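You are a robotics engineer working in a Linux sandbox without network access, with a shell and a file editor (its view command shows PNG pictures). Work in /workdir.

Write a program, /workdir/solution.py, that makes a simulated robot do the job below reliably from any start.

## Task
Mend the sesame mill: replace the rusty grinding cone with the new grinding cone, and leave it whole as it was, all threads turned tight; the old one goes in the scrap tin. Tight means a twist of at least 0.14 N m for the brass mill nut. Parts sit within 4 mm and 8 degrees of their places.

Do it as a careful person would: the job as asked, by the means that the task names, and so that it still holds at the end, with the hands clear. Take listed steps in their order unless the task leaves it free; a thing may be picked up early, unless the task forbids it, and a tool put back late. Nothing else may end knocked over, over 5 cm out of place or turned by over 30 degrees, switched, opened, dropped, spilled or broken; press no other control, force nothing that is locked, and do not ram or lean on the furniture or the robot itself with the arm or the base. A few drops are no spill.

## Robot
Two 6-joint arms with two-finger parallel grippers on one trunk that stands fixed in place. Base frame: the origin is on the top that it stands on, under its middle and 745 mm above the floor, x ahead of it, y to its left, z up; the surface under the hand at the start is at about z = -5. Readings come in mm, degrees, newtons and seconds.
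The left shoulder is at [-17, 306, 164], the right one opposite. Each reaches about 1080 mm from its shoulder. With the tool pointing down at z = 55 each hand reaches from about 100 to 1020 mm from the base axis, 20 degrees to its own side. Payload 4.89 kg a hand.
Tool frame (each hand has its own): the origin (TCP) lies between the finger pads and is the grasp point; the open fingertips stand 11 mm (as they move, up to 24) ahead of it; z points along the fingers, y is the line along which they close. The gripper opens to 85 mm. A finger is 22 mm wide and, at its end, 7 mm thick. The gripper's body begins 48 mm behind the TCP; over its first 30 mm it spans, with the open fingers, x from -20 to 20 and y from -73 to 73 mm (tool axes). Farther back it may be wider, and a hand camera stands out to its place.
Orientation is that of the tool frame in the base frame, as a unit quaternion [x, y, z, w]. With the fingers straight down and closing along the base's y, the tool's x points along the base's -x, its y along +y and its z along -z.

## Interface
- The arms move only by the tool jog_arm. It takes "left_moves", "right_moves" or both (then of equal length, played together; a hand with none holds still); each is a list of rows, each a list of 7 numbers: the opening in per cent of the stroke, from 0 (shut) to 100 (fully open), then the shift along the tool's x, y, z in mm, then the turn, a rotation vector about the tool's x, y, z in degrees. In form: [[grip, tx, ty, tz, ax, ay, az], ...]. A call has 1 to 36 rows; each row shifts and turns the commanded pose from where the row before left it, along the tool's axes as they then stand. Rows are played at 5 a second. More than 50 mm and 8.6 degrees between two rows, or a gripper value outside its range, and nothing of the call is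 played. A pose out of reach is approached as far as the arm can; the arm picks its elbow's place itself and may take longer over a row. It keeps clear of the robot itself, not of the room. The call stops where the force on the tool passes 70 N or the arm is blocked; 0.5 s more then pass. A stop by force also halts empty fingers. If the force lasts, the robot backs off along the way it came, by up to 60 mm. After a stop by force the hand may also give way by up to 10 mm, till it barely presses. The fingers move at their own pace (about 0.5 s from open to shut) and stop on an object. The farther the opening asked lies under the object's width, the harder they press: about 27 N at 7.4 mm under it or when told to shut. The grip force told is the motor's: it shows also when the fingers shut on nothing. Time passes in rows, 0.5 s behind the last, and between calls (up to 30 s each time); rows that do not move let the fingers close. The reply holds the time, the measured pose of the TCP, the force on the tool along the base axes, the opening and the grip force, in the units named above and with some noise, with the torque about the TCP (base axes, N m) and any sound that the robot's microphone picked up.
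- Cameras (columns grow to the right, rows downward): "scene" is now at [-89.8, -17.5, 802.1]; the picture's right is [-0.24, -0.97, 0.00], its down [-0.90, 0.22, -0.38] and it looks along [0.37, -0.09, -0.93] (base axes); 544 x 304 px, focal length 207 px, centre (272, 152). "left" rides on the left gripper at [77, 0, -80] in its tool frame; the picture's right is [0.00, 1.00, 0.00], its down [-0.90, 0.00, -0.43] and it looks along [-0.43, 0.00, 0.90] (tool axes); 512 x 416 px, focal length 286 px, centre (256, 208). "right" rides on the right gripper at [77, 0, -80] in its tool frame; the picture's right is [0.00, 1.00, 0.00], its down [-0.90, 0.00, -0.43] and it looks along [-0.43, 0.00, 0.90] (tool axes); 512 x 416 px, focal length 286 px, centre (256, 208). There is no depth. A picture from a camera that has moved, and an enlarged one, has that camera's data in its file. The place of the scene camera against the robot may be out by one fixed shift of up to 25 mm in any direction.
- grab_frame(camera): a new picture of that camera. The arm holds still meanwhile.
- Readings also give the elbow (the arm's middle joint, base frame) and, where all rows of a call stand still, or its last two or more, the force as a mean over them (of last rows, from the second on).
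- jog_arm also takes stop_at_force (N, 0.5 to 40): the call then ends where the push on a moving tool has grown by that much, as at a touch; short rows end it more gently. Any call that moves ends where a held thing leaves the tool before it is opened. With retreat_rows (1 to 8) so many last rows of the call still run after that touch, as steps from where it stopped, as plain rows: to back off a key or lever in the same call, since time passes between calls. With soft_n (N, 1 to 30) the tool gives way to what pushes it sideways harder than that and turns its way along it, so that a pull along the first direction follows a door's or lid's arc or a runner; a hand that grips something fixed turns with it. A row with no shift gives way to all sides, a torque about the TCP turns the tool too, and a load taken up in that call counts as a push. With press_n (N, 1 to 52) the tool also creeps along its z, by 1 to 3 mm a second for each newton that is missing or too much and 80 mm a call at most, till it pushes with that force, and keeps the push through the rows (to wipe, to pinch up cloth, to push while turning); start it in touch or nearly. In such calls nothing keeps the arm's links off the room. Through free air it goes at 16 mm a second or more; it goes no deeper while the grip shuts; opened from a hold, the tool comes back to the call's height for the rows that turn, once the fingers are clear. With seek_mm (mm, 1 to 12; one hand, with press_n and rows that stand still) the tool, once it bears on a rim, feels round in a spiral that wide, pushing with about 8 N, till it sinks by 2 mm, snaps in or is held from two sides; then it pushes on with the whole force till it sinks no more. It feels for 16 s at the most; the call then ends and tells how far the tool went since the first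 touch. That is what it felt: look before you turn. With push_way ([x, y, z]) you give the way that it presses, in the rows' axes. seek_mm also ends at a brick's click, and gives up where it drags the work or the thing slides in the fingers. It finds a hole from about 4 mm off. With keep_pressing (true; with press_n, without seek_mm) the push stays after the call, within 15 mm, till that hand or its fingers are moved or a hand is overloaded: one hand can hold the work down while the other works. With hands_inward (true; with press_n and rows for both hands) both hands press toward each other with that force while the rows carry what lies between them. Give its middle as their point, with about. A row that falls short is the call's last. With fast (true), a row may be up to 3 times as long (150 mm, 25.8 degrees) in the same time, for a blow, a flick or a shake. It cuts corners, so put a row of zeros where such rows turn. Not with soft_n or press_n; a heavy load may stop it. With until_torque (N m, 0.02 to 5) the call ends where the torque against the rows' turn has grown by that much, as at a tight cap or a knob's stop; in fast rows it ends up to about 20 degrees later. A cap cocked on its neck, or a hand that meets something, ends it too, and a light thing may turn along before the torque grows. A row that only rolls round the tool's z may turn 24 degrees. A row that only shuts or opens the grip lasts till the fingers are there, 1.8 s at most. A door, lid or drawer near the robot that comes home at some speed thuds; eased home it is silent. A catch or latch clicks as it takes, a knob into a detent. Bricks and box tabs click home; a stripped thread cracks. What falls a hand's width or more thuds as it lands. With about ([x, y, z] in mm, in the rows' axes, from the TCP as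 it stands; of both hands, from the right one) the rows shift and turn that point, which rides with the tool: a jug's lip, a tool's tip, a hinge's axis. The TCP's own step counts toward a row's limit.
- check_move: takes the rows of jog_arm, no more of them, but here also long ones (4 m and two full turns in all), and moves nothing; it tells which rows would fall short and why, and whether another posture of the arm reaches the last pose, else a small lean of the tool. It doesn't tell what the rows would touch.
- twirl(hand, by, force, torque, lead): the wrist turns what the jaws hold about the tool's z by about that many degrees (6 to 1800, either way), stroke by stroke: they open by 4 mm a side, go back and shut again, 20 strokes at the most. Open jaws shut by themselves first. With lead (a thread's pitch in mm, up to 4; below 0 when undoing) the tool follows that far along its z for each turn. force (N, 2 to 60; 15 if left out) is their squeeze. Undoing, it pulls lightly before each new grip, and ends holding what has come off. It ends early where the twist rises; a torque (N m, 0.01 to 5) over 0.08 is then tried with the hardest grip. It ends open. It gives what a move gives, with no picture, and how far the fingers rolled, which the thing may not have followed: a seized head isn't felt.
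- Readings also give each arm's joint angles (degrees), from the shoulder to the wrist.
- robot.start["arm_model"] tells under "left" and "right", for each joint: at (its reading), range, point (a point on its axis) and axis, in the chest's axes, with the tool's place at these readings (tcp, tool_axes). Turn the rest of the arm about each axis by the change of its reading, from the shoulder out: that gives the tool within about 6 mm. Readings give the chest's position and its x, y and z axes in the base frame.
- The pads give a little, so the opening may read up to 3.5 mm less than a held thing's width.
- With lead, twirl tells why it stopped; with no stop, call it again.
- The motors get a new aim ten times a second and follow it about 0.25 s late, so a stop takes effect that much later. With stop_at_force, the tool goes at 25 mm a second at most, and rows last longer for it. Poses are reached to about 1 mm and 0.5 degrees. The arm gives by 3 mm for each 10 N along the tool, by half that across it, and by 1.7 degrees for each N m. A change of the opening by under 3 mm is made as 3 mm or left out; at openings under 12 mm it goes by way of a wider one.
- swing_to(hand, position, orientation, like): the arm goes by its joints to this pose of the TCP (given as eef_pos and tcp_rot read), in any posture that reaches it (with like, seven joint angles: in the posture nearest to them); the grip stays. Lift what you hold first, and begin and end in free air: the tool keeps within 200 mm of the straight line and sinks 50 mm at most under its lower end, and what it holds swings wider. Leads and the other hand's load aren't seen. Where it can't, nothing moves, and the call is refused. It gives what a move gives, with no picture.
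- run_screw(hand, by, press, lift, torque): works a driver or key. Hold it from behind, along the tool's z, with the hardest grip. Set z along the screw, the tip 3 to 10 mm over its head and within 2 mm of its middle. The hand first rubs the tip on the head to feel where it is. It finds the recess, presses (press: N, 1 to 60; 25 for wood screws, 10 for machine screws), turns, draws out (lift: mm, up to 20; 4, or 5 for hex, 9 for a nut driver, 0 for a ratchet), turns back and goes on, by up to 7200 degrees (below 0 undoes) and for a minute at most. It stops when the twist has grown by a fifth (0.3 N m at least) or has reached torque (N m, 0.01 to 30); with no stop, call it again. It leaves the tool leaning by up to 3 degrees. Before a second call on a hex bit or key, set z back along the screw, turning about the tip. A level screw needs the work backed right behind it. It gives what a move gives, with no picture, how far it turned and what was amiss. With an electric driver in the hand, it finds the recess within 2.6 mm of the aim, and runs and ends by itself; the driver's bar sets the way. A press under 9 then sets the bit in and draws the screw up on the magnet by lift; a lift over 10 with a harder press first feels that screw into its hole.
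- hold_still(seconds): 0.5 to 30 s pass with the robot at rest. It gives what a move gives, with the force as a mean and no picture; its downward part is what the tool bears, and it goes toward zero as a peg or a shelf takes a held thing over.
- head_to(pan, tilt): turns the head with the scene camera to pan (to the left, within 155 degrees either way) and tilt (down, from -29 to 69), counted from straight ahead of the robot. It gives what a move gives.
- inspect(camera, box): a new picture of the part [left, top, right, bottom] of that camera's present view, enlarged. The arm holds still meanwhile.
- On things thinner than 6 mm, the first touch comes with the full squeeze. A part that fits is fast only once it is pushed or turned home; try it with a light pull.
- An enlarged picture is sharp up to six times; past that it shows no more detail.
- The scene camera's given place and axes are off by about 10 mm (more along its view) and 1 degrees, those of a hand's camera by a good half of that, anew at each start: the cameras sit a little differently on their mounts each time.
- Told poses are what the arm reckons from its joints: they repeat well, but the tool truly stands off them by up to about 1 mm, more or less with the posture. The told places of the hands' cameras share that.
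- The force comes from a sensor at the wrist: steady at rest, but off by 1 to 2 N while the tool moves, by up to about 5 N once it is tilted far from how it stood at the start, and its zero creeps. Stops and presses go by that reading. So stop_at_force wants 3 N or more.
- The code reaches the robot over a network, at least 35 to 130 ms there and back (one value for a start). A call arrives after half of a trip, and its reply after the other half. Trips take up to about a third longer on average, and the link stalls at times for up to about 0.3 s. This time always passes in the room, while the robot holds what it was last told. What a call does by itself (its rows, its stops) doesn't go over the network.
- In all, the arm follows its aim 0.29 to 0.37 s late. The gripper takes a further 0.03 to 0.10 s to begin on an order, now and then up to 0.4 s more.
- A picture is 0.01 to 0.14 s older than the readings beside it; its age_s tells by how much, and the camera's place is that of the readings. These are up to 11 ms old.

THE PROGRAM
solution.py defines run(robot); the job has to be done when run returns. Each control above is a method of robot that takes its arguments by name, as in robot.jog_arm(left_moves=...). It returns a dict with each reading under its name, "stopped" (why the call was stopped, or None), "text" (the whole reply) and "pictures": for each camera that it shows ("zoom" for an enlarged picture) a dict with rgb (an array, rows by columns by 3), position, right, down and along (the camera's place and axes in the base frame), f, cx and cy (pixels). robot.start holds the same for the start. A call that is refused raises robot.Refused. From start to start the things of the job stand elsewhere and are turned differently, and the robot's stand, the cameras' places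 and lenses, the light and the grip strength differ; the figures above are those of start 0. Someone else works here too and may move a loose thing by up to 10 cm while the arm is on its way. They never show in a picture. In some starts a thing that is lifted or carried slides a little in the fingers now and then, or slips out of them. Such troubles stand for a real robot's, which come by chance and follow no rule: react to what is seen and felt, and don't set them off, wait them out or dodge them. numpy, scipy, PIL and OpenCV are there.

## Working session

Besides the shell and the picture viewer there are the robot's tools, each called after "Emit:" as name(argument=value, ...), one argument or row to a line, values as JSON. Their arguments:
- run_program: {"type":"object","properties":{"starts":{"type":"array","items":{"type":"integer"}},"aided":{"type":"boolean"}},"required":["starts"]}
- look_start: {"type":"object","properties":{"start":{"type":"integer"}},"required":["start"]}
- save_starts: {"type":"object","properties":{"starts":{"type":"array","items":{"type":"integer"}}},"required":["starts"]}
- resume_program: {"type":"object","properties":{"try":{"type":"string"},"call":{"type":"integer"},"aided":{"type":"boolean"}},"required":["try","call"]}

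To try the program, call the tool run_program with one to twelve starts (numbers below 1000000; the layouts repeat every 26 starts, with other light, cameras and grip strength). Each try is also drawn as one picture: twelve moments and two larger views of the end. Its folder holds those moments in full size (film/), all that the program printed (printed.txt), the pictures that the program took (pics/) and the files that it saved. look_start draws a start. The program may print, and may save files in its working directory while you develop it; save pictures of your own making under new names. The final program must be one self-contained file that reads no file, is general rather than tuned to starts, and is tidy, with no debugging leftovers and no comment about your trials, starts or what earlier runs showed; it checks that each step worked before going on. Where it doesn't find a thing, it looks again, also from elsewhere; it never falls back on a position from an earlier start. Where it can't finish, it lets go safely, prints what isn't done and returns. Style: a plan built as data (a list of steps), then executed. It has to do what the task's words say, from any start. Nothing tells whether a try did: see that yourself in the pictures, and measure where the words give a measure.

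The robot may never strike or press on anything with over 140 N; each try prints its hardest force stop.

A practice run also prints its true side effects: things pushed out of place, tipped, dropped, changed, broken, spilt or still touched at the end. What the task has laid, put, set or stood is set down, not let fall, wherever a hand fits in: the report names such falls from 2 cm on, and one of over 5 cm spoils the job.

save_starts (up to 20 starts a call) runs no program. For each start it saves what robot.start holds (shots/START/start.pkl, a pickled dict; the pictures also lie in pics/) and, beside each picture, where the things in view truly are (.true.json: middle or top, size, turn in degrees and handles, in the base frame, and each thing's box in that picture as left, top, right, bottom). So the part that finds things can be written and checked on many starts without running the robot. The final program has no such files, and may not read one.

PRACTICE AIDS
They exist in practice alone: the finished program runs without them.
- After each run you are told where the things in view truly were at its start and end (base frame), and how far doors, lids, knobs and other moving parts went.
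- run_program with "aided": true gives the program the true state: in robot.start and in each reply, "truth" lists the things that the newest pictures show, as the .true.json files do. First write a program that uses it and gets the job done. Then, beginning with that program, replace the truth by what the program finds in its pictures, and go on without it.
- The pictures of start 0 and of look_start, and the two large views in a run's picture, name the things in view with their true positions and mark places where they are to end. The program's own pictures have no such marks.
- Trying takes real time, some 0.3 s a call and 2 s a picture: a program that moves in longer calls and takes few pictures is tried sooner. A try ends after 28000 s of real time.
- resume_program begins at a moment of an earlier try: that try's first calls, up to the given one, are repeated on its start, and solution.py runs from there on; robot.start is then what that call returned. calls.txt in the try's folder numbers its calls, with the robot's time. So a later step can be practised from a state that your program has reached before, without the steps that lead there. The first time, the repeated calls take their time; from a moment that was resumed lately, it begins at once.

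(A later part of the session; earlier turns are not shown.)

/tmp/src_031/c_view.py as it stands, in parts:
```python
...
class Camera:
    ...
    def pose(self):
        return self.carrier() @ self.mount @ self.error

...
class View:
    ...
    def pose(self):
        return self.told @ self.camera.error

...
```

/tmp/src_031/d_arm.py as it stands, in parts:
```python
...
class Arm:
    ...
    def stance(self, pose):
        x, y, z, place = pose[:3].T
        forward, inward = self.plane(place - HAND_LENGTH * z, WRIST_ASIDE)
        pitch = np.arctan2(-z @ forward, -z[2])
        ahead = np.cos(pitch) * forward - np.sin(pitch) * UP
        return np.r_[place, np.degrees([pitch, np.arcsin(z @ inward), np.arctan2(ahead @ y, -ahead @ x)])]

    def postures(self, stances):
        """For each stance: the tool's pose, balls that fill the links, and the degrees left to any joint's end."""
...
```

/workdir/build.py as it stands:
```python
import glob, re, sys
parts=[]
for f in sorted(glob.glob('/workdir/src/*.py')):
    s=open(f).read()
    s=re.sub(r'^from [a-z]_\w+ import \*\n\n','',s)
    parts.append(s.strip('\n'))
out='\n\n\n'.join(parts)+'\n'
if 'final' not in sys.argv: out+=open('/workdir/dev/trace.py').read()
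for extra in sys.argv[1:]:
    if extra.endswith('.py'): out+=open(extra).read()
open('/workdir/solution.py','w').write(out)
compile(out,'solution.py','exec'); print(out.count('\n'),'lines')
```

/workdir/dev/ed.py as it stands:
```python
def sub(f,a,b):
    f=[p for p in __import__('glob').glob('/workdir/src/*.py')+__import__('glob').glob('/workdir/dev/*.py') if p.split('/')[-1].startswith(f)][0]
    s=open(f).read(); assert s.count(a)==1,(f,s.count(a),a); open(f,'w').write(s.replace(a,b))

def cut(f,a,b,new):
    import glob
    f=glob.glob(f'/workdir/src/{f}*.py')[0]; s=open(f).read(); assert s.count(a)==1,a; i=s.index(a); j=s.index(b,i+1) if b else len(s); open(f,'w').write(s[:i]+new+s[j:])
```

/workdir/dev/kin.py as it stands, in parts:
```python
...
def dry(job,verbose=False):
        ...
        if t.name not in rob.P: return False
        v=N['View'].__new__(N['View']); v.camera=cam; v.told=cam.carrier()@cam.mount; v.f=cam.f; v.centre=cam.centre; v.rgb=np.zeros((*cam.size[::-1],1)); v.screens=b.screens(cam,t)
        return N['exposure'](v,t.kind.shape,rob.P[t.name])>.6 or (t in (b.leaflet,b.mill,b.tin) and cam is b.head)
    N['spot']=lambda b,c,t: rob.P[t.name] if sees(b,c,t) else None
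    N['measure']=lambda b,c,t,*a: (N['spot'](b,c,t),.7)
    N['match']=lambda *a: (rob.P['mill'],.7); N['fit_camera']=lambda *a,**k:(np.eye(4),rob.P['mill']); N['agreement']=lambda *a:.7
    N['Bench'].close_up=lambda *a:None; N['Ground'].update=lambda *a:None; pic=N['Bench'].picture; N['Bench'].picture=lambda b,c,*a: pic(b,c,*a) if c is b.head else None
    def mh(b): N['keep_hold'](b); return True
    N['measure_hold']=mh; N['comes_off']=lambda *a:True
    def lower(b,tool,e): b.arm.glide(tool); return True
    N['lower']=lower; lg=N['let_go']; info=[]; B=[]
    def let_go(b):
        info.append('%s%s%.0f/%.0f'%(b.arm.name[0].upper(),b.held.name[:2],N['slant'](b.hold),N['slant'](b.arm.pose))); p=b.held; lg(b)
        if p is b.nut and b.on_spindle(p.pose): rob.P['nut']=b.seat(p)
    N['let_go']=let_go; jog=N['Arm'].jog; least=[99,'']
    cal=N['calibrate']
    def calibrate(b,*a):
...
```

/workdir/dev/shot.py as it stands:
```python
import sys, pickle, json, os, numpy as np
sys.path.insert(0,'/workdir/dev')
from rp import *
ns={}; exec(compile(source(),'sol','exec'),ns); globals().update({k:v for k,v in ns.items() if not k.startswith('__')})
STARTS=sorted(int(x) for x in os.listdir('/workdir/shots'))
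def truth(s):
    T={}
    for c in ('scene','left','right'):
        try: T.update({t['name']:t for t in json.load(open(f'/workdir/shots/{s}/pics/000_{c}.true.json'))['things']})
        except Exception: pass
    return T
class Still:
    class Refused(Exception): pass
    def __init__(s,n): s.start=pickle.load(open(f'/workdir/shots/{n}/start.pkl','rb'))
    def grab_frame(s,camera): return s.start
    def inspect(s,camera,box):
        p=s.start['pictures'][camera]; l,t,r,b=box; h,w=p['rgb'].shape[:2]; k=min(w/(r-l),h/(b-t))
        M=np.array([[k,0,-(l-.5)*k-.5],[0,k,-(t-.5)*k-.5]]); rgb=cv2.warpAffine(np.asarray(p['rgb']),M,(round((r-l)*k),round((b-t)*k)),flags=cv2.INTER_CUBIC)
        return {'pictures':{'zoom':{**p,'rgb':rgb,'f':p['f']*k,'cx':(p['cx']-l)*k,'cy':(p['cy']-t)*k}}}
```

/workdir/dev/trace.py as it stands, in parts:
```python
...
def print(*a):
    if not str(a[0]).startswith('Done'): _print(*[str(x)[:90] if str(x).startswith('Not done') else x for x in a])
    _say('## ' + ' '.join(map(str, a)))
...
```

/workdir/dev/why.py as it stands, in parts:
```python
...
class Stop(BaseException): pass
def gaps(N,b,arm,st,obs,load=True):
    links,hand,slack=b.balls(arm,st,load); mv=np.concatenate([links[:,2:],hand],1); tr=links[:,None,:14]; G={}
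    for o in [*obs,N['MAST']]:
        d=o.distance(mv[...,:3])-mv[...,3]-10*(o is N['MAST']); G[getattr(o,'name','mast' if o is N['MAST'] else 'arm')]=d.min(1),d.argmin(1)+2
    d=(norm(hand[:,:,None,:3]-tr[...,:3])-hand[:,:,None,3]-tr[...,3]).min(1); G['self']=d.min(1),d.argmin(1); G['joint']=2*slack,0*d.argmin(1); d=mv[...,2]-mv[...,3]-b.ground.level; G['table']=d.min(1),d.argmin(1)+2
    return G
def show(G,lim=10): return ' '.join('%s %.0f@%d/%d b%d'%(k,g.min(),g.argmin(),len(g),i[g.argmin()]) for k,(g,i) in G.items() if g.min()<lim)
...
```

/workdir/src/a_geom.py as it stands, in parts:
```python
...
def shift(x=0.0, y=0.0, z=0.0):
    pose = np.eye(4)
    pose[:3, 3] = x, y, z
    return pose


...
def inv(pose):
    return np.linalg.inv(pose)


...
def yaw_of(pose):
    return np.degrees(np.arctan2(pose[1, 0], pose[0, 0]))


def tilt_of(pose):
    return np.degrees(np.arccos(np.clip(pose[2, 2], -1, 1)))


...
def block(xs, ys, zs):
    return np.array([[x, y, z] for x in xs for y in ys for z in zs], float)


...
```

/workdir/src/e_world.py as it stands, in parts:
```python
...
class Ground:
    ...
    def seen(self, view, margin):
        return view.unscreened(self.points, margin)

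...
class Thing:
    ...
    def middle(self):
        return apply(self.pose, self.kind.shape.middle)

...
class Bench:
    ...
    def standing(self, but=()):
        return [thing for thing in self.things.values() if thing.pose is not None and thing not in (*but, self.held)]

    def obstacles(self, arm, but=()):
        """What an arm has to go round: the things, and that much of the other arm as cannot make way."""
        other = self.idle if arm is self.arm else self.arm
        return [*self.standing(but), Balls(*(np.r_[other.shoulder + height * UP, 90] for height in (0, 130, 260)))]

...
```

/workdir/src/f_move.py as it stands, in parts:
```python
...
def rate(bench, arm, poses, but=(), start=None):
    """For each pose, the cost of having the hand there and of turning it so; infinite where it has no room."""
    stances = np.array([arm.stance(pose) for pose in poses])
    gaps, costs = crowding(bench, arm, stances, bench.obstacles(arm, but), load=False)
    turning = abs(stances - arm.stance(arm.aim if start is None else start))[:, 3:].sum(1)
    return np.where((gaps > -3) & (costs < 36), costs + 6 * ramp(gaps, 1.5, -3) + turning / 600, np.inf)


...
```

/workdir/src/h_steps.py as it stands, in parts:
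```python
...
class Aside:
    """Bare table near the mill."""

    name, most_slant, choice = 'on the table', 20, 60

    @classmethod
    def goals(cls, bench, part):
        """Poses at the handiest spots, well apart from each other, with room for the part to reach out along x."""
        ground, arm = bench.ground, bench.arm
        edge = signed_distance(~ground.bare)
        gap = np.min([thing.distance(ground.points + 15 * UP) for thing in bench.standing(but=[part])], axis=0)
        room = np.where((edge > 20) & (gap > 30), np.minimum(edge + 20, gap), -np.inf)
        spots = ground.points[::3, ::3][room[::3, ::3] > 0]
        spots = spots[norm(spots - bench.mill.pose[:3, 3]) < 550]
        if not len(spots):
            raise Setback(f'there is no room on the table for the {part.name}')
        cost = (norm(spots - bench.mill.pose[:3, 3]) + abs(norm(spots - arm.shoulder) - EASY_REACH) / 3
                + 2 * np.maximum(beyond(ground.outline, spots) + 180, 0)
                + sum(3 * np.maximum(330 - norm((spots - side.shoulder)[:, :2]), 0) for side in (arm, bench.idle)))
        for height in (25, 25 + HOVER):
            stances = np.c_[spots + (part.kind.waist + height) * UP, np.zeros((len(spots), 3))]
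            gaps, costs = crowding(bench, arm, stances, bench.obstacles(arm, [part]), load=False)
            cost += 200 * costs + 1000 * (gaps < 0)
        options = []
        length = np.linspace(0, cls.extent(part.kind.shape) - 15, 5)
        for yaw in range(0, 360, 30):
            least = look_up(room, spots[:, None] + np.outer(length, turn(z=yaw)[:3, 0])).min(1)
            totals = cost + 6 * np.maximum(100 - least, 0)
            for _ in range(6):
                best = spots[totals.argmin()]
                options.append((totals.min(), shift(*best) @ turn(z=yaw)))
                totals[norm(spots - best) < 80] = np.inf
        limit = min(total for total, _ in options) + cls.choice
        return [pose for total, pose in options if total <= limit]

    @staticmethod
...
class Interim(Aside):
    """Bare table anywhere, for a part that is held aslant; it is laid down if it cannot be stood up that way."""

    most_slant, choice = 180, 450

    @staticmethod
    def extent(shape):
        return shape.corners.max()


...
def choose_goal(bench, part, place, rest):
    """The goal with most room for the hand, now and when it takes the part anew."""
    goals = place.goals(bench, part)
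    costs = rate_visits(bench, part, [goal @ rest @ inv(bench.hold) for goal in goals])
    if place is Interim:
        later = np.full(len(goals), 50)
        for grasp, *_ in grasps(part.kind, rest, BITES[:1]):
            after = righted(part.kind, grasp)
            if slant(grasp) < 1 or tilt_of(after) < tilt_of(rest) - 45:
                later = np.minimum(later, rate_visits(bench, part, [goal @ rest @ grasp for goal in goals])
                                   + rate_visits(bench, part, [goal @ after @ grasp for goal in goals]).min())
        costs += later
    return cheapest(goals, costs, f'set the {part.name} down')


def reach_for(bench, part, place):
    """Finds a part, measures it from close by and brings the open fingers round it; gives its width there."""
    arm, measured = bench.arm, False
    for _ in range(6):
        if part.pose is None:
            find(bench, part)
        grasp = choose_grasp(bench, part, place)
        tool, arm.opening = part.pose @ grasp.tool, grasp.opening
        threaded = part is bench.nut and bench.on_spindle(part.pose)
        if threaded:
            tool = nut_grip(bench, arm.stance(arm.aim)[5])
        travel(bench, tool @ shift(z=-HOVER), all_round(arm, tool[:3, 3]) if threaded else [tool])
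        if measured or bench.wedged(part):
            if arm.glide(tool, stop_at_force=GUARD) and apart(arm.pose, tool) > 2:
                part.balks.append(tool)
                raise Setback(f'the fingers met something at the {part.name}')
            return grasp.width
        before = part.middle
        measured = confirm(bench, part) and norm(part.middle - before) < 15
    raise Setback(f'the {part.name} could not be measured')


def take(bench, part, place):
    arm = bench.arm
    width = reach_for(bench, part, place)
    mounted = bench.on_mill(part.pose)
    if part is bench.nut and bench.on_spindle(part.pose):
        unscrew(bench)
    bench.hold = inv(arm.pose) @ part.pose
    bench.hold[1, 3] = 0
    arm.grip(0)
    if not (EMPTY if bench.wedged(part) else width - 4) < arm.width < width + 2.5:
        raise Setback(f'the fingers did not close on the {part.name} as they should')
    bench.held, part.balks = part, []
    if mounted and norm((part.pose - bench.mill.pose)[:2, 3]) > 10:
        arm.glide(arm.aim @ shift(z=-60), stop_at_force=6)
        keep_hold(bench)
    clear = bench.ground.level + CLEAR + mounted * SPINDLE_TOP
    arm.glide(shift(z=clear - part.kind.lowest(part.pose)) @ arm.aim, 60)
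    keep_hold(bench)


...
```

```bash
cd /workdir; python - <<'E'
import sys; sys.path.insert(0,'dev')
from ed import *
sub('f_','''    return np.where((gaps > -3) & (costs < 36), costs''','''    reached = abs(arm.postures(stances)[0] - poses).max((1, 2)) < 0.01
    return np.where(reached & (gaps > -3) & (costs < 36), costs''')
E
OMP_NUM_THREADS=1 python dev/kin.py 13:114 29:329 6:306 4:304; cat dev/why.py
```

```text
(13, 114) 65s cpu6 <nut[ 290 -200] r2> ['Traceback (most recent call last):\n  File "/w']
(29, 329) 451s cpu65 Lnu0/0 Lru15/15 <cra[ 40 145] r3> Lcr135/45 Lcr120/30 Lcr120/30 Lcr120/30 Lcr120/30 Lcr120/30 Lcr120/30 Lcr120/30 Lcr120/30 Lcr120/30 Lcr120/30 Lcr120/30 Lcr120/30 Lcr120/30 Lcr120/30 Lcr120/30 Lcr120/30 Lcr120/30 Lcr120/30 Lcr120/30 ['Not done: fit the crank; set the nut on the s', 'Setback: the crank is not yet as it should be', 'Setback: the hand has no room to take the cra']
(6, 306) 172s cpu17 Lnu0/0 <cra[ 335 -200] r1> Lcr60/30 ['Not done: fit the crank; set the nut on the s', 'Setback: the hand has no room to set the cran']
(4, 304) 349s cpu43 Lnu0/0 <cra[ 245 -230] r3> Lcr165/2 Lcr135/45 Lcr90/0 Lcr90/0 Rcr90/0 Rcr60/60 ['Setback: the crank is not yet as it should be']
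import sys; sys.path.insert(0,'/workdir/dev')
from kin import *
np.set_printoptions(suppress=True,precision=0,linewidth=200)
class Stop(BaseException): pass
def gaps(N,b,arm,st,obs,load=True):
    links,hand,slack=b.balls(arm,st,load); mv=np.concatenate([links[:,2:],hand],1); tr=links[:,None,:14]; G={}
    for o in [*obs,N['MAST']]:
        d=o.distance(mv[...,:3])-mv[...,3]-10*(o is N['MAST']); G[getattr(o,'name','mast' if o is N['MAST'] else 'arm')]=d.min(1),d.argmin(1)+2
    d=(norm(hand[:,:,None,:3]-tr[...,:3])-hand[:,:,None,3]-tr[...,3]).min(1); G['self']=d.min(1),d.argmin(1); G['joint']=2*slack,0*d.argmin(1); d=mv[...,2]-mv[...,3]-b.ground.level; G['table']=d.min(1),d.argmin(1)+2
    return G
def show(G,lim=10): return ' '.join('%s %.0f@%d/%d b%d'%(k,g.min(),g.argmin(),len(g),i[g.argmin()]) for k,(g,i) in G.items() if g.min()<lim)
def why(job):
    N,rob,B,out=dry(job,True); bw=N['best_way']; last=[]
    def best_way(b,arm,c,obs): c=list(c); last.append((b,arm,c,obs)); return bw(b,arm,c,obs)
    N['best_way']=best_way; rt=N['rate']; R=[]
    def rate(b,arm,poses,but=(),start=None): r=rt(b,arm,poses,but,start); R.append((b,arm,poses,but,r)); return r
    N['rate']=rate; cg=N['choose_grasp']
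    def choose(*a): R.clear(); return cg(*a)
    N['choose_grasp']=choose
    def pr(a):
        if a.startswith('Setback'): print(job,a); out.append(a); raise Stop()
    N['print']=pr
    try: N['run'](rob)
    except Stop: pass
    b=(last or R)[-1][0]; print(' ',{t.name:np.r_[t.middle[:2],yaw_of(t.pose)].astype(int).tolist() for t in b.standing()},b.arm.name,b.arm.stance(b.arm.aim),b.idle.stance(b.idle.aim))
    if not out: return
    if 'clear way' in out[-1]:
        b,arm,c,obs=last[-1]; print('  ',c[0])
        for w in c[:1]+c[-6:]: print('    ',len(w),w[1][2],show(gaps(N,b,arm,N['stepped'](w,3),obs)))
    elif 'out of the way' in out[-1]:
        for b,arm,c,obs in last[-60::6]: print('    ',arm.name,c[0][-1],show(gaps(N,b,arm,N['stepped'](c[0],3),obs)))
    else:
        for b,arm,poses,but,r in R[-24:]: st=np.array([arm.stance(p) for p in poses]); print('    ',arm.name,len(poses),st[-1],'%.1f'%r.min(),show(gaps(N,b,arm,st,b.obstacles(arm,but),False),0))
if __name__=='__main__':
    for a in sys.argv[1:]: why(tuple(map(int,(a+':0').split(':')[:2])))
```

```bash
cd /workdir; python - <<'E'
import sys; sys.path.insert(0,'dev')
from ed import *
sub('kin',"N['comes_off']=lambda *a:True","N['comes_off']=lambda *a:True; N['wedged_nut']=lambda *a:None")
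E
cat > /tmp/k1.py <<'E'
import sys; sys.path.insert(0,'/workdir/dev')
from why import *
def go(job):
    N,rob,B,out=dry(job,True); lg=N['let_go']; cnt=[0]; cg=N['choose_grasp']; sl=N['slant']; ch=N['cheapest']; on=[0]
    def cheapest(o,c,p):
        if on[0] and p.startswith('take'):
            c=np.array(c); seen={}
            for g,x in zip(o,c): k=round(sl(g.tool)); seen[k]=min(seen.get(k,np.inf),x)
            print('   ',p,{k:round(float(v),1) for k,v in sorted(seen.items())})
        if on[0] and p.startswith('set'): print('   ',p,len(c),np.sort(c)[:3])
        return ch(o,c,p)
    N['cheapest']=cheapest
    def let_go(b):
        p=b.held; s=sl(b.hold); lg(b); print(b.arm.name,p.name,p.pose[:3,3],'yaw %.0f tilt %.0f slant %.0f'%(yaw_of(p.pose),tilt_of(p.pose),s)); cnt[0]+=on[0]
        if cnt[0]>4: print({t.name:np.r_[t.middle[:2],yaw_of(t.pose)].astype(int).tolist() for t in b.standing()}); raise Stop()
    N['let_go']=let_go
    def pr(a):
        if a.startswith('Setb'): print(a); on[0]=1; cnt[0]+=.5
        if cnt[0]>5: raise Stop()
    N['print']=pr
    try: N['run'](rob)
    except Stop: pass
for a in sys.argv[1:]: print('==',a); go(tuple(map(int,a.split(':'))))
E
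OMP_NUM_THREADS=1 python /tmp/k1.py 13:114 29:329 6:306 | uniq | cut -c1-220
```

```text
== 13:114
Setback: the nut has slipped out of the fingers.
    take the nut {120: inf, 165: 54.4, 180: 49.2}
    take the nut {120: inf, 165: 54.4, 180: 49.1}
    set the nut down 72 [51. 51. 51.]
left nut [ 375. -325.    8.] yaw -30 tilt 180 slant 180
    take the nut {120: inf, 165: 54.3, 180: 49.0}
    set the nut down 72 [51. 51. 51.]
left nut [ 375. -325.    8.] yaw -30 tilt 180 slant 180
    take the nut {120: inf, 165: 54.3, 180: 49.0}
    set the nut down 72 [51. 51. 51.]
left nut [ 375. -325.    8.] yaw -30 tilt 180 slant 180
    take the nut {120: inf, 165: 54.3, 180: 49.0}
    set the nut down 72 [51. 51. 51.]
left nut [ 375. -325.    8.] yaw -30 tilt 180 slant 180
{'mill': [183, 64, -67], 'scrap tin': [7, -191, -66], 'leaflet': [412, 219, -85], 'nut': [374, -324, -29], 'crank': [199, 25, -67], 'rusty cone': [182, 64, -67], 'new cone': [145, -153, 37]}
== 29:329
left nut [270.  20.  -0.] yaw 90 tilt 0 slant 0
left crank [-135.  155.   -1.] yaw 120 tilt 0 slant 0
left rusty cone [236. 273.   4.] yaw -162 tilt 0 slant 15
left new cone [ 180. -116.   82.] yaw -139 tilt 0 slant 0
Setback: the crank has slipped out of the fingers.
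    take the crank {120: 88.5, 135: 88.3, 165: inf, 180: inf}
    take the crank {120: 40.8, 135: 40.2, 165: inf, 180: inf}
    set the crank down 66 [ 6. 13. 15.]
left crank [-15. 140.  15.] yaw 60 tilt 90 slant 135
    take the crank {30: inf, 45: inf, 60: inf, 75: inf, 90: 39.6, 105: 33.9, 120: 32.7, 135: 34.0}
    take the crank {30: inf, 45: inf, 60: inf, 75: inf, 90: 39.5, 105: 33.8, 120: 32.6, 135: 34.0}
    set the crank down 66 [5. 6. 7.]
left crank [-15. 140.  15.] yaw 60 tilt 90 slant 120
    take the crank {30: inf, 45: inf, 60: inf, 75: inf, 90: 38.7, 105: 33.0, 120: 32.5, 135: 34.0}
    take the crank {30: inf, 45: inf, 60: inf, 75: inf, 90: 38.8, 105: 33.0, 120: 32.6, 135: 34.1}
    set the crank down 66 [5. 6. 7.]
left crank [-15. 140.  15.] yaw 60 tilt 90 slant 120
    take the crank {30: inf, 45: inf, 60: inf, 75: inf, 90: 38.7, 105: 33.0, 120: 32.5, 135: 34.0}
    take the crank {30: inf, 45: inf, 60: inf, 75: inf, 90: 38.8, 105: 33.0, 120: 32.6, 135: 34.1}
    set the crank down 66 [5. 6. 7.]
left crank [-15. 140.  15.] yaw 60 tilt 90 slant 120
{'mill': [180, -116, 131], 'scrap tin': [234, 286, 78], 'leaflet': [-172, -174, 98], 'nut': [269, 20, 90], 'crank': [25, 165, 59], 'rusty cone': [236, 273, -162], 'new cone': [179, -115, -139]}
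== 6:306
left nut [420. 560.  -1.] yaw -150 tilt 0 slant 0
left crank [ 360. -295.   -1.] yaw 180 tilt 0 slant 0
left rusty cone [ 131. -193.    3.] yaw -173 tilt 0 slant 0
left new cone [187.  80.  81.] yaw 107 tilt 0 slant 0
Setback: the crank has slipped out of the fingers.
    take the crank {30: inf, 45: inf, 60: 72.5, 75: 79.7, 90: inf, 105: inf, 120: inf, 135: inf}
    take the crank {30: inf, 45: inf, 60: 24.6, 75: 32.0, 90: inf, 105: inf, 120: inf, 135: inf}
    set the crank down 72 [inf inf inf]
Setback: the hand has no room to set the crank down.
    set the crank down 72 [inf inf inf]
Setback: the hand has no room to set the crank down.
    set the crank down 72 [inf inf inf]
Setback: the hand has no room to set the crank down.
    set the crank down 72 [inf inf inf]
Setback: the hand has no room to set the crank down.
    set the crank down 72 [inf inf inf]
Setback: the hand has no room to set the crank down.
    set the crank down 72 [inf inf inf]
Setback: the hand has no room to set the crank down.
    set the crank down 72 [inf inf inf]
Setback: the hand has no room to set the crank down.
    set the crank down 72 [inf inf inf]
Setback: the hand has no room to set the crank down.
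    set the crank down 72 [inf inf inf]
Setback: the hand has no room to set the crank down.
    set the crank down 72 [inf inf inf]
left crank [ 379. -175.   15.] yaw 4 tilt 90 slant 60
{'mill': [187, 80, -163], 'scrap tin': [120, -186, -52], 'leaflet': [429, 206, -104], 'nut': [419, 560, -149], 'crank': [422, -193, 4], 'rusty cone': [131, -192, -173], 'new cone': [186, 80, 106]}
```

```bash
cd /workdir; cat > /tmp/k2.py <<'E'
import sys; sys.path.insert(0,'/workdir/dev')
from why import *
def go(job,want,skip):
    N,rob,B,out=dry(job,True); cg=N['choose_grasp']; on=[0]
    def choose(b,part,place):
        if on[0]: on[0]+=1
        if on[0]>skip:
            print(part.pose[:3,3])
            for g in N['grasps'](part.kind,part.pose):
                if round(N['slant'](g.tool))==want:
                    b.arm.opening=g.opening; t=part.pose@g.tool; P=[t,t@shift(z=-80)]; st=np.array([b.arm.stance(p) for p in P]); 
                    print(g.cost,st[0],N['rate'](b,b.arm,P,[part]),N['crowding'](b,b.arm,st,b.obstacles(b.arm,[part]),False)[1],show(gaps(N,b,b.arm,st,b.obstacles(b.arm,[part]),False),3))
            raise Stop()
        return cg(b,part,place)
    N['choose_grasp']=choose
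    def pr(a):
        if a.startswith('Setb'): on[0]=1
    N['print']=pr
    try: N['run'](rob)
    except Stop: pass
go((13,114),120,3)
E
OMP_NUM_THREADS=1 python /tmp/k2.py | cut -c1-200
```

```text
[ 375. -325.    8.]
0 [ 363. -318.   16.  -54.  -32.  159.] [inf inf] [93. 48.] crank -45@1/2 b20 new cone -52@0/2 b24
0 [ 368. -313.   16.  -60.    3. -178.] [inf inf] [15. 20.] mill -15@1/2 b23 leaflet -14@0/2 b22 crank -23@1/2 b25 joint -27@0/2 b0 table -2@0/2 b24
0 [ 375. -311.   16.  -51.   37. -154.] [inf inf] [69. 68.] leaflet -85@0/2 b22
0 [ 382. -313.   16.  -19.   58. -112.] [inf inf] [68. 69.] leaflet -79@1/2 b23
0 [ 387. -318.   16.   29.   55.  -57.] [inf inf] [98. 81.] leaflet -47@0/2 b20
0 [ 389. -325.   16.   50.   38.  -27.] [inf inf] [218. 219.] mill -40@0/2 b13 leaflet -54@1/2 b18 crank -48@0/2 b13 rusty cone -42@0/2 b13 joint -20@0/2 b0
0 [ 387. -332.   16.   58.   19.  -11.] [inf inf] [244. 259.] mill -51@0/2 b13 crank -64@1/2 b14 rusty cone -46@0/2 b13 joint -20@0/2 b0
0 [ 382. -337.   16.   60.   -2.    1.] [inf inf] [113. 139.] mill -19@1/2 b15 crank -45@0/2 b15 rusty cone -24@0/2 b15 mast -1@0/2 b13 joint -20@0/2 b0
0 [ 375. -339.   16.   57.  -22.   13.] [inf inf] [56. 67.] mill -20@1/2 b16 crank -40@0/2 b15 rusty cone -29@1/2 b16 mast -19@0/2 b14 joint -20@0/2 b0
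0 [ 368. -337.   16.   48.  -42.   31.] [inf inf] [95. 62.] mill -29@0/2 b16 crank -47@0/2 b16 rusty cone -34@0/2 b16 mast -24@1/2 b14 joint -20@0/2 b0
0 [ 363. -332.   16.   21.  -58.   65.] [inf inf] [ 21. 133.] arm -77@1/2 b25 mast -52@1/2 b14
0 [ 361. -325.   16.  -27.  -56.  122.] [inf inf] [11. 58.] crank -3@0/2 b19 new cone 2@1/2 b23 arm -44@1/2 b46 mast -31@1/2 b14
0 [ 387. -332.   16.   58.   19.  169.] [inf inf] [264. 260.] mill -51@0/2 b13 crank -64@1/2 b14 rusty cone -46@0/2 b13 joint -20@0/2 b0 table -36@0/2 b47
0 [ 382. -337.   16.   60.   -2. -179.] [inf inf] [137. 145.] mill -19@1/2 b15 crank -45@0/2 b15 rusty cone -24@0/2 b15 mast -1@0/2 b13 joint -28@1/2 b0 table -36@0/2 b47
0 [ 375. -339.   16.   57.  -22. -167.] [inf inf] [75. 68.] mill -20@1/2 b16 crank -40@0/2 b15 rusty cone -29@1/2 b16 mast -19@0/2 b14 joint -20@0/2 b0 table -36@0/2 b47
0 [ 368. -337.   16.   48.  -42. -149.] [inf inf] [114.  63.] mill -29@0/2 b16 crank -47@0/2 b16 rusty cone -34@0/2 b16 mast -24@1/2 b14 joint -20@0/2 b0 table -36@0/2 b47
0 [ 363. -332.   16.   21.  -58. -115.] [inf inf] [ 40. 133.] arm -77@1/2 b25 mast -52@1/2 b14 table -36@0/2 b47
0 [ 361. -325.   16.  -27.  -56.  -58.] [inf inf] [31. 58.] crank -3@0/2 b19 new cone 2@1/2 b23 arm -44@1/2 b46 mast -31@1/2 b14 table -36@0/2 b47
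0 [ 363. -318.   16.  -54.  -32.  -21.] [inf inf] [112.  48.] crank -45@1/2 b20 new cone -52@0/2 b24 table -36@0/2 b47
0 [ 368. -313.   16.  -60.    3.    2.] [inf inf] [25. 12.] mill -15@1/2 b23 leaflet -14@0/2 b22 crank -23@1/2 b25 table -36@0/2 b47
0 [ 375. -311.   16.  -51.   37.   26.] [inf inf] [88. 68.] leaflet -85@0/2 b22 table -36@0/2 b47
0 [ 382. -313.   16.  -19.   58.   68.] [inf inf] [88. 70.] leaflet -79@1/2 b23 table -36@0/2 b47
0 [ 387. -318.   16.   29.   55.  123.] [inf inf] [118.  82.] leaflet -47@0/2 b20 table -36@0/2 b47
0 [ 389. -325.   16.   50.   38.  153.] [inf inf] [237. 220.] mill -40@0/2 b13 leaflet -54@1/2 b18 crank -48@0/2 b13 rusty cone -42@0/2 b13 joint -20@0/2 b0 table -36@0/2 b47
5 [ 363. -318.   16.  -54.  -32.  159.] [inf inf] [93. 48.] crank -45@1/2 b20 new cone -52@0/2 b24
5 [ 368. -313.   16.  -60.    3. -178.] [inf inf] [15. 20.] mill -15@1/2 b23 leaflet -14@0/2 b22 crank -23@1/2 b25 joint -27@0/2 b0 table -2@0/2 b24
5 [ 375. -311.   16.  -51.   37. -154.] [inf inf] [69. 68.] leaflet -85@0/2 b22
5 [ 382. -313.   16.  -19.   58. -112.] [inf inf] [68. 69.] leaflet -79@1/2 b23
5 [ 387. -318.   16.   29.   55.  -57.] [inf inf] [98. 81.] leaflet -47@0/2 b20
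5 [ 389. -325.   16.   50.   38.  -27.] [inf inf] [218. 219.] mill -40@0/2 b13 leaflet -54@1/2 b18 crank -48@0/2 b13 rusty cone -42@0/2 b13 joint -20@0/2 b0
5 [ 387. -332.   16.   58.   19.  -11.] [inf inf] [244. 259.] mill -51@0/2 b13 crank -64@1/2 b14 rusty cone -46@0/2 b13 joint -20@0/2 b0
5 [ 382. -337.   16.   60.   -2.    1.] [inf inf] [113. 139.] mill -19@1/2 b15 crank -45@0/2 b15 rusty cone -24@0/2 b15 mast -1@0/2 b13 joint -20@0/2 b0
5 [ 375. -339.   16.   57.  -22.   13.] [inf inf] [56. 67.] mill -20@1/2 b16 crank -40@0/2 b15 rusty cone -29@1/2 b16 mast -19@0/2 b14 joint -20@0/2 b0
5 [ 368. -337.   16.   48.  -42.   31.] [inf inf] [95. 62.] mill -29@0/2 b16 crank -47@0/2 b16 rusty cone -34@0/2 b16 mast -24@1/2 b14 joint -20@0/2 b0
5 [ 363. -332.   16.   21.  -58.   65.] [inf inf] [ 21. 133.] arm -77@1/2 b25 mast -52@1/2 b14
5 [ 361. -325.   16.  -27.  -56.  122.] [inf inf] [11. 58.] crank -3@0/2 b19 new cone 2@1/2 b23 arm -44@1/2 b46 mast -31@1/2 b14
5 [ 387. -332.   16.   58.   19.  169.] [inf inf] [264. 260.] mill -51@0/2 b13 crank -64@1/2 b14 rusty cone -46@0/2 b13 joint -20@0/2 b0 table -36@0/2 b47
5 [ 382. -337.   16.   60.   -2. -179.] [inf inf] [137. 145.] mill -19@1/2 b15 crank -45@0/2 b15 rusty cone -24@0/2 b15 mast -1@0/2 b13 joint -28@1/2 b0 table -36@0/2 b47
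5 [ 375. -339.   16.   57.  -22. -167.] [inf inf] [75. 68.] mill -20@1/2 b16 crank -40@0/2 b15 rusty cone -29@1/2 b16 mast -19@0/2 b14 joint -20@0/2 b0 table -36@0/2 b47
5 [ 368. -337.   16.   48.  -42. -149.] [inf inf] [114.  63.] mill -29@0/2 b16 crank -47@0/2 b16 rusty cone -34@0/2 b16 mast -24@1/2 b14 joint -20@0/2 b0 table -36@0/2 b47
5 [ 363. -332.   16.   21.  -58. -115.] [inf inf] [ 40. 133.] arm -77@1/2 b25 mast -52@1/2 b14 table -36@0/2 b47
5 [ 361. -325.   16.  -27.  -56.  -58.] [inf inf] [31. 58.] crank -3@0/2 b19 new cone 2@1/2 b23 arm -44@1/2 b46 mast -31@1/2 b14 table -36@0/2 b47
5 [ 363. -318.   16.  -54.  -32.  -21.] [inf inf] [112.  48.] crank -45@1/2 b20 new cone -52@0/2 b24 table -36@0/2 b47
5 [ 368. -313.   16.  -60.    3.    2.] [inf inf] [25. 12.] mill -15@1/2 b23 leaflet -14@0/2 b22 crank -23@1/2 b25 table -36@0/2 b47
5 [ 375. -311.   16.  -51.   37.   26.] [inf inf] [88. 68.] leaflet -85@0/2 b22 table -36@0/2 b47
5 [ 382. -313.   16.  -19.   58.   68.] [inf inf] [88. 70.] leaflet -79@1/2 b23 table -36@0/2 b47
5 [ 387. -318.   16.   29.   55.  123.] [inf inf] [118.  82.] leaflet -47@0/2 b20 table -36@0/2 b47
5 [ 389. -325.   16.   50.   38.  153.] [inf inf] [237. 220.] mill -40@0/2 b13 leaflet -54@1/2 b18 crank -48@0/2 b13 rusty cone -42@0/2 b13 joint -20@0/2 b0 table -36@0/2 b47
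```

```bash
cd /workdir; python - <<'E'
import sys; sys.path.insert(0,'dev')
from ed import *
sub('h_',"name, most_slant, choice = 'on the table', 20, 60","name, most_slant, count, choice = 'on the table', 20, 6, 60")
sub('h_',"most_slant, choice = 180, 450","most_slant, count, choice = 180, 24, 700")
sub('h_',"""            for _ in range(6):
                best =""","""            for _ in range(cls.count):
                best =""")
sub('h_',"""        limit = min(total for total, _ in options) + cls.choice
        return [pose for total, pose in options if total <= limit]
""","""        options.sort(key=lambda option: option[0])
        return [pose for total, pose in options if total <= options[0][0] + cls.choice]
""")
sub('h_',"costs += later\n","costs += later + np.linspace(0, 5, len(goals))\n")
sub('h_','''"""Poses at the handiest spots, well apart from each other, with room for the part to reach out along x."""''','''"""Poses at spots well apart from each other, with room for the part to reach out along x; handiest first."""''')
E
OMP_NUM_THREADS=1 python dev/kin.py 13:114 29:329 6:306 4:304
```

```text
(13, 114) 252s cpu58 <nut[ 290 -200] r2> Lnu180/0 Lnu120/30 Lnu60/60 
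(29, 329) 448s cpu68 Lnu0/0 Lru15/15 <cra[ 40 145] r3> Lcr120/30 Lcr120/30 Lcr90/0 Lcr90/0 Lcr90/0 Lcr90/0 Lcr90/0 Lcr90/0 Lcr90/0 Lcr90/0 Lcr90/0 Lcr90/0 Lcr90/0 Lcr90/0 Lcr90/0 Lcr90/0 Lcr90/0 Lcr90/0 Lcr90/0 Lcr90/0 ['Not done: fit the crank; set the nut on the s', 'Setback: the crank is not yet as it should be', 'Setback: the hand has no room to take the cra']
(6, 306) 250s cpu36 Lnu0/0 <cra[ 335 -200] r1> Lcr60/60 ['Setback: the left arm has no clear way.']
(4, 304) 322s cpu54 Lnu0/0 <cra[ 245 -230] r3> Lcr165/2 Lcr135/45 Lcr105/15 Lcr60/60 ['Setback: the crank is not yet as it should be']
```

```bash
cd /workdir; cat > /tmp/k3.py <<'E'
import sys; sys.path.insert(0,'/workdir/dev')
from why import *
def go(job,want,skip):
    N,rob,B,out=dry(job,True); cg=N['choose_grasp']; on=[0]
    def choose(b,part,place):
        if on[0]: on[0]+=1
        if on[0]>skip:
            goals=N['Interim'].goals(b,part); print(part.pose[:3,3],len(goals),np.unique(np.array([g[:2,3] for g in goals])//80*80,axis=0).tolist())
            for arm in (b.arm,b.idle):
              for g in N['grasps'](part.kind,part.pose,N['BITES'][:1]):
                if round(N['slant'](g.tool))<=want:
                    arm.opening=g.opening; P=[q@g.tool for q in goals]; r=N['rate'](b,arm,P,[part])+N['rate'](b,arm,[p@shift(z=-80) for p in P],[part])
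                    st=np.array([arm.stance(p@shift(z=-80)) for p in P]); G,C=N['crowding'](b,arm,st,b.obstacles(arm,[part]),False); k=np.argmin(C+1000*(abs(arm.postures(st)[0]-np.array(P)@shift(z=-80)).max((1,2))>.01))
                    rest=N['righted'](part.kind,g.tool)
                    L=[q@shift(z=part.pose[2,3]-b.ground.level)@np.block([[part.pose[:3,:3],np.zeros((3,1))],[np.array([[0,0,0,1]])]])@g.tool for q in goals]; r2=N['rate'](b,arm,L,[part])+N['rate'](b,arm,[p@shift(z=-80) for p in L],[part])
                    print(arm.name,g.cost,round(N['slant'](g.tool)),'take',np.isfinite(r2).sum(),'set',np.isfinite(r).sum(),r.min().round(1),st[k],C[k].round(1),show(gaps(N,b,arm,st[k:k+1],b.obstacles(arm,[part]),False),3))
            raise Stop()
        return cg(b,part,place)
    N['choose_grasp']=choose
    def pr(a):
        if a.startswith('Setb'): on[0]=1
    N['print']=pr
    try: N['run'](rob)
    except Stop: pass
go((29,329),60,4)
E
OMP_NUM_THREADS=1 python /tmp/k3.py | cut -c1-700
```

```text
[-61.  61.  15.] 90 [[-240.0, 80.0], [-240.0, 160.0], [-240.0, 240.0], [-160.0, 80.0], [-160.0, 160.0], [-80.0, 80.0], [-80.0, 160.0], [0.0, -240.0], [0.0, 80.0], [80.0, 0.0], [160.0, -320.0], [160.0, 0.0], [160.0, 80.0], [240.0, -480.0], [240.0, -400.0], [240.0, -320.0], [240.0, -240.0], [240.0, 0.0], [240.0, 80.0]]
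left 3 30 take 11 set 23 1.1 [131.  88. 113.  15.  26. 121.] 0.1 
left 3 30 take 0 set 26 0.9 [200.  82. 113.  17. -25.  54.] 0.0 
left 3 45 take 12 set 19 1.5 [148.  98.  99.  32.  34. -41.] 0.1 
left 3 45 take 17 set 16 1.4 [148.  98.  99.  32.  34. 139.] 0.1 
left 3 60 take 19 set 13 1.9 [-127.  142.   80.   44.   46.  -37.] 0.4 
right 3 30 take 13 set 10 1.2 [ 298. -262.  113.   15.  -26.  122.] 0.1 
right 3 30 take 0 set 18 0.5 [ 333. -473.  113.   27.  -13.  -24.] 0.0 
right 3 45 take 9 set 18 0.5 [ 353. -473.   99.   43.  -16.  -17.] 0.0 
right 3 45 take 15 set 10 2.3 [ 298. -242.   99.   31.  -34.  137.] 0.3 
right 3 60 take 13 set 17 0.6 [ 250. -396.   80.   60.    7.    4.] 0.1 
```

```bash
cd /workdir; OMP_NUM_THREADS=1 python /tmp/k1.py 29:329 | uniq | cut -c1-220 | tail -18; sed -i 's/go((13,114),120,3)/go((29,329),60,7)/' /tmp/k2.py;  OMP_NUM_THREADS=1 python /tmp/k2.py | cut -c1-200
```

```text
Setback: the crank has slipped out of the fingers.
    take the crank {120: 88.3, 135: 88.3, 165: inf, 180: inf}
    take the crank {120: 40.0, 135: 40.8, 165: inf, 180: inf}
    set the crank down 94 [ 9. 14. 14.]
left crank [-15. 140.  15.] yaw 60 tilt 90 slant 120
    take the crank {30: inf, 45: inf, 60: inf, 75: inf, 90: 39.3, 105: 33.8, 120: 32.5, 135: 34.5}
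    take the crank {30: inf, 45: inf, 60: inf, 75: inf, 90: 39.3, 105: 33.8, 120: 32.5, 135: 34.6}
    set the crank down 94 [ 7.  8. 11.]
left crank [-120.  155.   15.] yaw 60 tilt 90 slant 120
    take the crank {30: inf, 45: inf, 60: inf, 75: 31.5, 90: 31.0, 105: 31.2, 120: 33.1, 135: inf}
    take the crank {30: inf, 45: inf, 60: inf, 75: 31.2, 90: 30.7, 105: 31.0, 120: 33.1, 135: inf}
    set the crank down 94 [5. 7. 7.]
left crank [-120.  155.   15.] yaw 60 tilt 90 slant 90
    take the crank {30: inf, 45: inf, 60: inf, 75: 31.1, 90: 30.6, 105: 31.0, 120: 33.1, 135: inf}
    take the crank {30: inf, 45: inf, 60: inf, 75: 31.2, 90: 30.7, 105: 31.0, 120: 33.1, 135: inf}
    set the crank down 94 [5. 7. 7.]
left crank [-120.  155.   15.] yaw 60 tilt 90 slant 90
{'mill': [180, -116, 131], 'scrap tin': [234, 286, 78], 'leaflet': [-172, -174, 98], 'nut': [269, 20, 90], 'crank': [-79, 180, 60], 'rusty cone': [236, 273, -162], 'new cone': [179, -115, -139]}
[-164.   79.   15.]
3 [-85. 135.  29.  23.  20. 140.] [inf inf] [10.  9.] mast -21@0/2 b47
7 [-83. 134.  31.  23.  20. 140.] [inf inf] [10.  9.] mast -22@1/2 b47
8 [-77. 130.  29.  23.  20. 141.] [inf inf] [11. 11.] mast -25@1/2 b47
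8 [-89. 137.  35.  22.  21. 140.] [inf inf] [9. 8.] mast -20@0/2 b47
```

```bash
cd /workdir; cat > /tmp/k4.py <<'E'
import sys; sys.path.insert(0,'/workdir/dev')
from why import *
N,rob,B,out=dry((29,329),True); cg=N['choose_goal']; rc=N['rate_carry']; on=[0]
def choose(b,part,place,rest):
    goal=cg(b,part,place,rest)
    if place is N['Interim']:
        on[0]+=1
        if on[0]>1: raise Stop()
        print(goal[:3,3],yaw_of(goal),(goal@rest).round(2))
        for g in N['grasps'](part.kind,rest,N['BITES'][:1]):
            if N['slant'](g.tool)<66: print('later',round(N['slant'](g.tool)),b.arm.stance(goal@rest@g.tool),N['rate_visits'](b,part,[goal@rest@g.tool]))
    return goal
def rate_carry(b,part,g,goals):
    r=rc(b,part,g,goals)
    if on[0] and N['slant'](g)<66: print('now',round(N['slant'](g)),b.arm.stance(part.pose@g),N['rate_visits'](b,part,[part.pose@g]),r)
    return r
N['choose_goal']=choose; N['rate_carry']=rate_carry
try: N['run'](rob)
except Stop: pass
E
OMP_NUM_THREADS=1 python /tmp/k4.py | head -16
```

```text
[-15. 140.  -0.] -30.00000000000003 [[  0.  -0.   1. -15.]
 [  1.  -0.  -0. 140.]
 [  0.   1.   0.  15.]
 [  0.   0.   0.   1.]]
later 30 [ 67. 194.  24.  60.   8.  -5.] [3.]
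later 30 [ 67. 194.  24.  60.   8. 175.] [inf]
later 45 [ 66. 195.  27.  44.   8. 172.] [inf]
later 45 [ 66. 195.  27.  44.   8.  -8.] [2.]
later 60 [ 64. 196.  29.  29.   6. 169.] [inf]
now 30 [ 22. 115.  24.  58.  20. -12.] [inf] inf
now 30 [ 22. 115.  24.  58.  20. 168.] [inf] inf
now 45 [ 20. 116.  27.  42.  17. 162.] [inf] inf
now 45 [ 20. 116.  27.  42.  17. -18.] [inf] inf
now 60 [ 18. 117.  29.  27.  14. 154.] [inf] inf
now 30 [ 26. 112.  24.  58.  19. -12.] [inf] inf
now 30 [ 26. 112.  24.  58.  19. 168.] [inf] inf
```

```bash
cd /workdir; grep -n "hold\[1" /tmp/src_026/h_steps.py /tmp/src_024/h_steps.py; grep -n "Waist(88" /tmp/src_026/*.py; python - <<'E'
import sys; sys.path.insert(0,'dev')
from ed import *
sub('h_',"brings the open fingers round it; gives its width there.","brings the open fingers round it; gives the grasp.")
sub('h_',"            return grasp.width\n","            return grasp\n")
sub('h_',"    width = reach_for(bench, part, place)\n","    grasp = reach_for(bench, part, place)\n")
sub('h_',"bench.hold[1, 3] = 0","bench.hold[1, 3] = inv(grasp.tool)[1, 3]")
sub('h_',"else width - 4) < arm.width < width + 2.5:","else grasp.width - 4) < arm.width < grasp.width + 2.5:")
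E
OMP_NUM_THREADS=1 python dev/kin.py 29:329 6:306 4:304 12:113; (SEED=400 OMP_NUM_THREADS=1 python dev/kin.py drop > /tmp/kin.log 2>&1; SEED=500 OMP_NUM_THREADS=1 python dev/kin.py drop >> /tmp/kin.log 2>&1 ) &
```

```text
/tmp/src_026/h_steps.py:279:    bench.hold[1, 3] = 0
/tmp/src_024/h_steps.py:246:    bench.hold[1, 3] = 0
/tmp/src_026/b_models.py:112:    [Waist(0, 7.5, 32, (0, 180), (0, 15, 30)), Waist(88, 34, 23, (90, 270), range(15, 136, 15))],
(29, 329) 267s cpu29 Lnu0/0 Lru15/15 <cra[ 40 145] r3> Lcr120/30 Lcr45/45 
(6, 306) 234s cpu31 Lnu0/0 <cra[ 335 -200] r1> Lcr60/60 
(4, 304) 261s cpu44 Lnu0/0 <cra[ 245 -230] r3> Lcr165/2 Lcr135/45 Lcr60/60 
(12, 113) 268s cpu35 Rnu0/0 <cra[  5 205] r3> Rcr165/2 Rcr135/45 Rcr60/60 
```

```bash
cd /workdir; cat dev/inject.py; cat dev/drops.py
```

```text
# ---- development only: drops on purpose
_rng = None; _seen = set(); _B = []; _SEED = 1; _P = {'nut': .55, 'crank': .55, 'rusty cone': .3, 'new cone': .3}
_init = Bench.__init__
def _bench(s, robot):
    global _rng
    _init(s, robot); _B.append(s); _rng = np.random.default_rng(int(np.asarray(robot.start['pictures']['scene']['rgb'])[::9, ::9].sum()) + _SEED)
Bench.__init__ = _bench
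_follow = follow
def follow(arm, corners):
    b = _B[0]
    if b.held and arm is b.arm and corners is not None:
        key = b.held.name, b.new_cone.pose is not None and b.on_spindle(b.new_cone.pose)
        if key not in _seen:
            _seen.add(key)
            if _rng.random() < _P[b.held.name]:
                poses = list(arm.postures(stepped(corners))[0])[1:]; k = int(_rng.integers(1, max(2, len(poses) - 2)))
                way = [arm.aim, *poses[:k + 2]]; steps = [inv(a) @ c for a, c in zip(way, way[1:])]
                rows = [np.r_[0 if i < k else (arm.width + 12) / .85, s[:3, 3], rotvec(s)].round(4).tolist() for i, s in enumerate(steps)]
                b.link.call('jog_arm', **{f'{arm.name}_moves': rows}); arm.aim = arm.pose; arm.grip(0)
                _print('DROP', b.held.name, way[k][:3, 3].round()); _say('## DROP %s' % b.held.name)
                raise Setback('left the tool')
    _follow(arm, corners)
import glob,re,sys,numpy as np
for d in sorted(glob.glob('/workdir/runs/%03d_start*'%int(sys.argv[1]))):
    L=open(d+'/log.txt').read().split('\n'); mill=None
    for i,l in enumerate(L):
        m=re.search(r'TRUE sesame mill \(\[(.*?)\]',l)
        if m: mill=np.array(eval(m[1]))-(0,0,99.5)
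        if l.startswith('## DROP'):
            part=l[8:]; key={'nut':'brass mill nut','crank':'mill crank','rusty cone':'rusty grinding cone','new cone':'new grinding cone'}[part]
            j=i
            while j<len(L) and not (j>i and re.search("stop_at_force",L[j])): j+=1
            t=[re.search(r'TRUE %s \(\[(.*?)\], (.*?), (.*?)\)'%key,x) for x in L[:j]]; t=[x for x in t if x][-1]
            p=np.array(eval(t[1]))-mill; k=i+2
            while k<len(L)-1 and not L[k].startswith(('## Done','## Not')): k+=1
            print(d[14:],part,'-> r%.0f z%.0f tilt %s'%(np.hypot(*p[:2]),p[2],t[3]),L[k][3:7],'takes',sum(x.startswith('> take') for x in L[i:k]),'setb',sum(x.startswith('## Setb') for x in L[i+2:k]),'leant',sum('leant' in x for x in L[i:k]))
```

```bash
cd /workdir; sed -i "s/_SEED = 1; _P = .*/_SEED = 2; _P = {'nut': .4, 'crank': .9, 'rusty cone': .25, 'new cone': .25}/" dev/inject.py; python build.py dev/inject.py
```

```text
2045 lines
```

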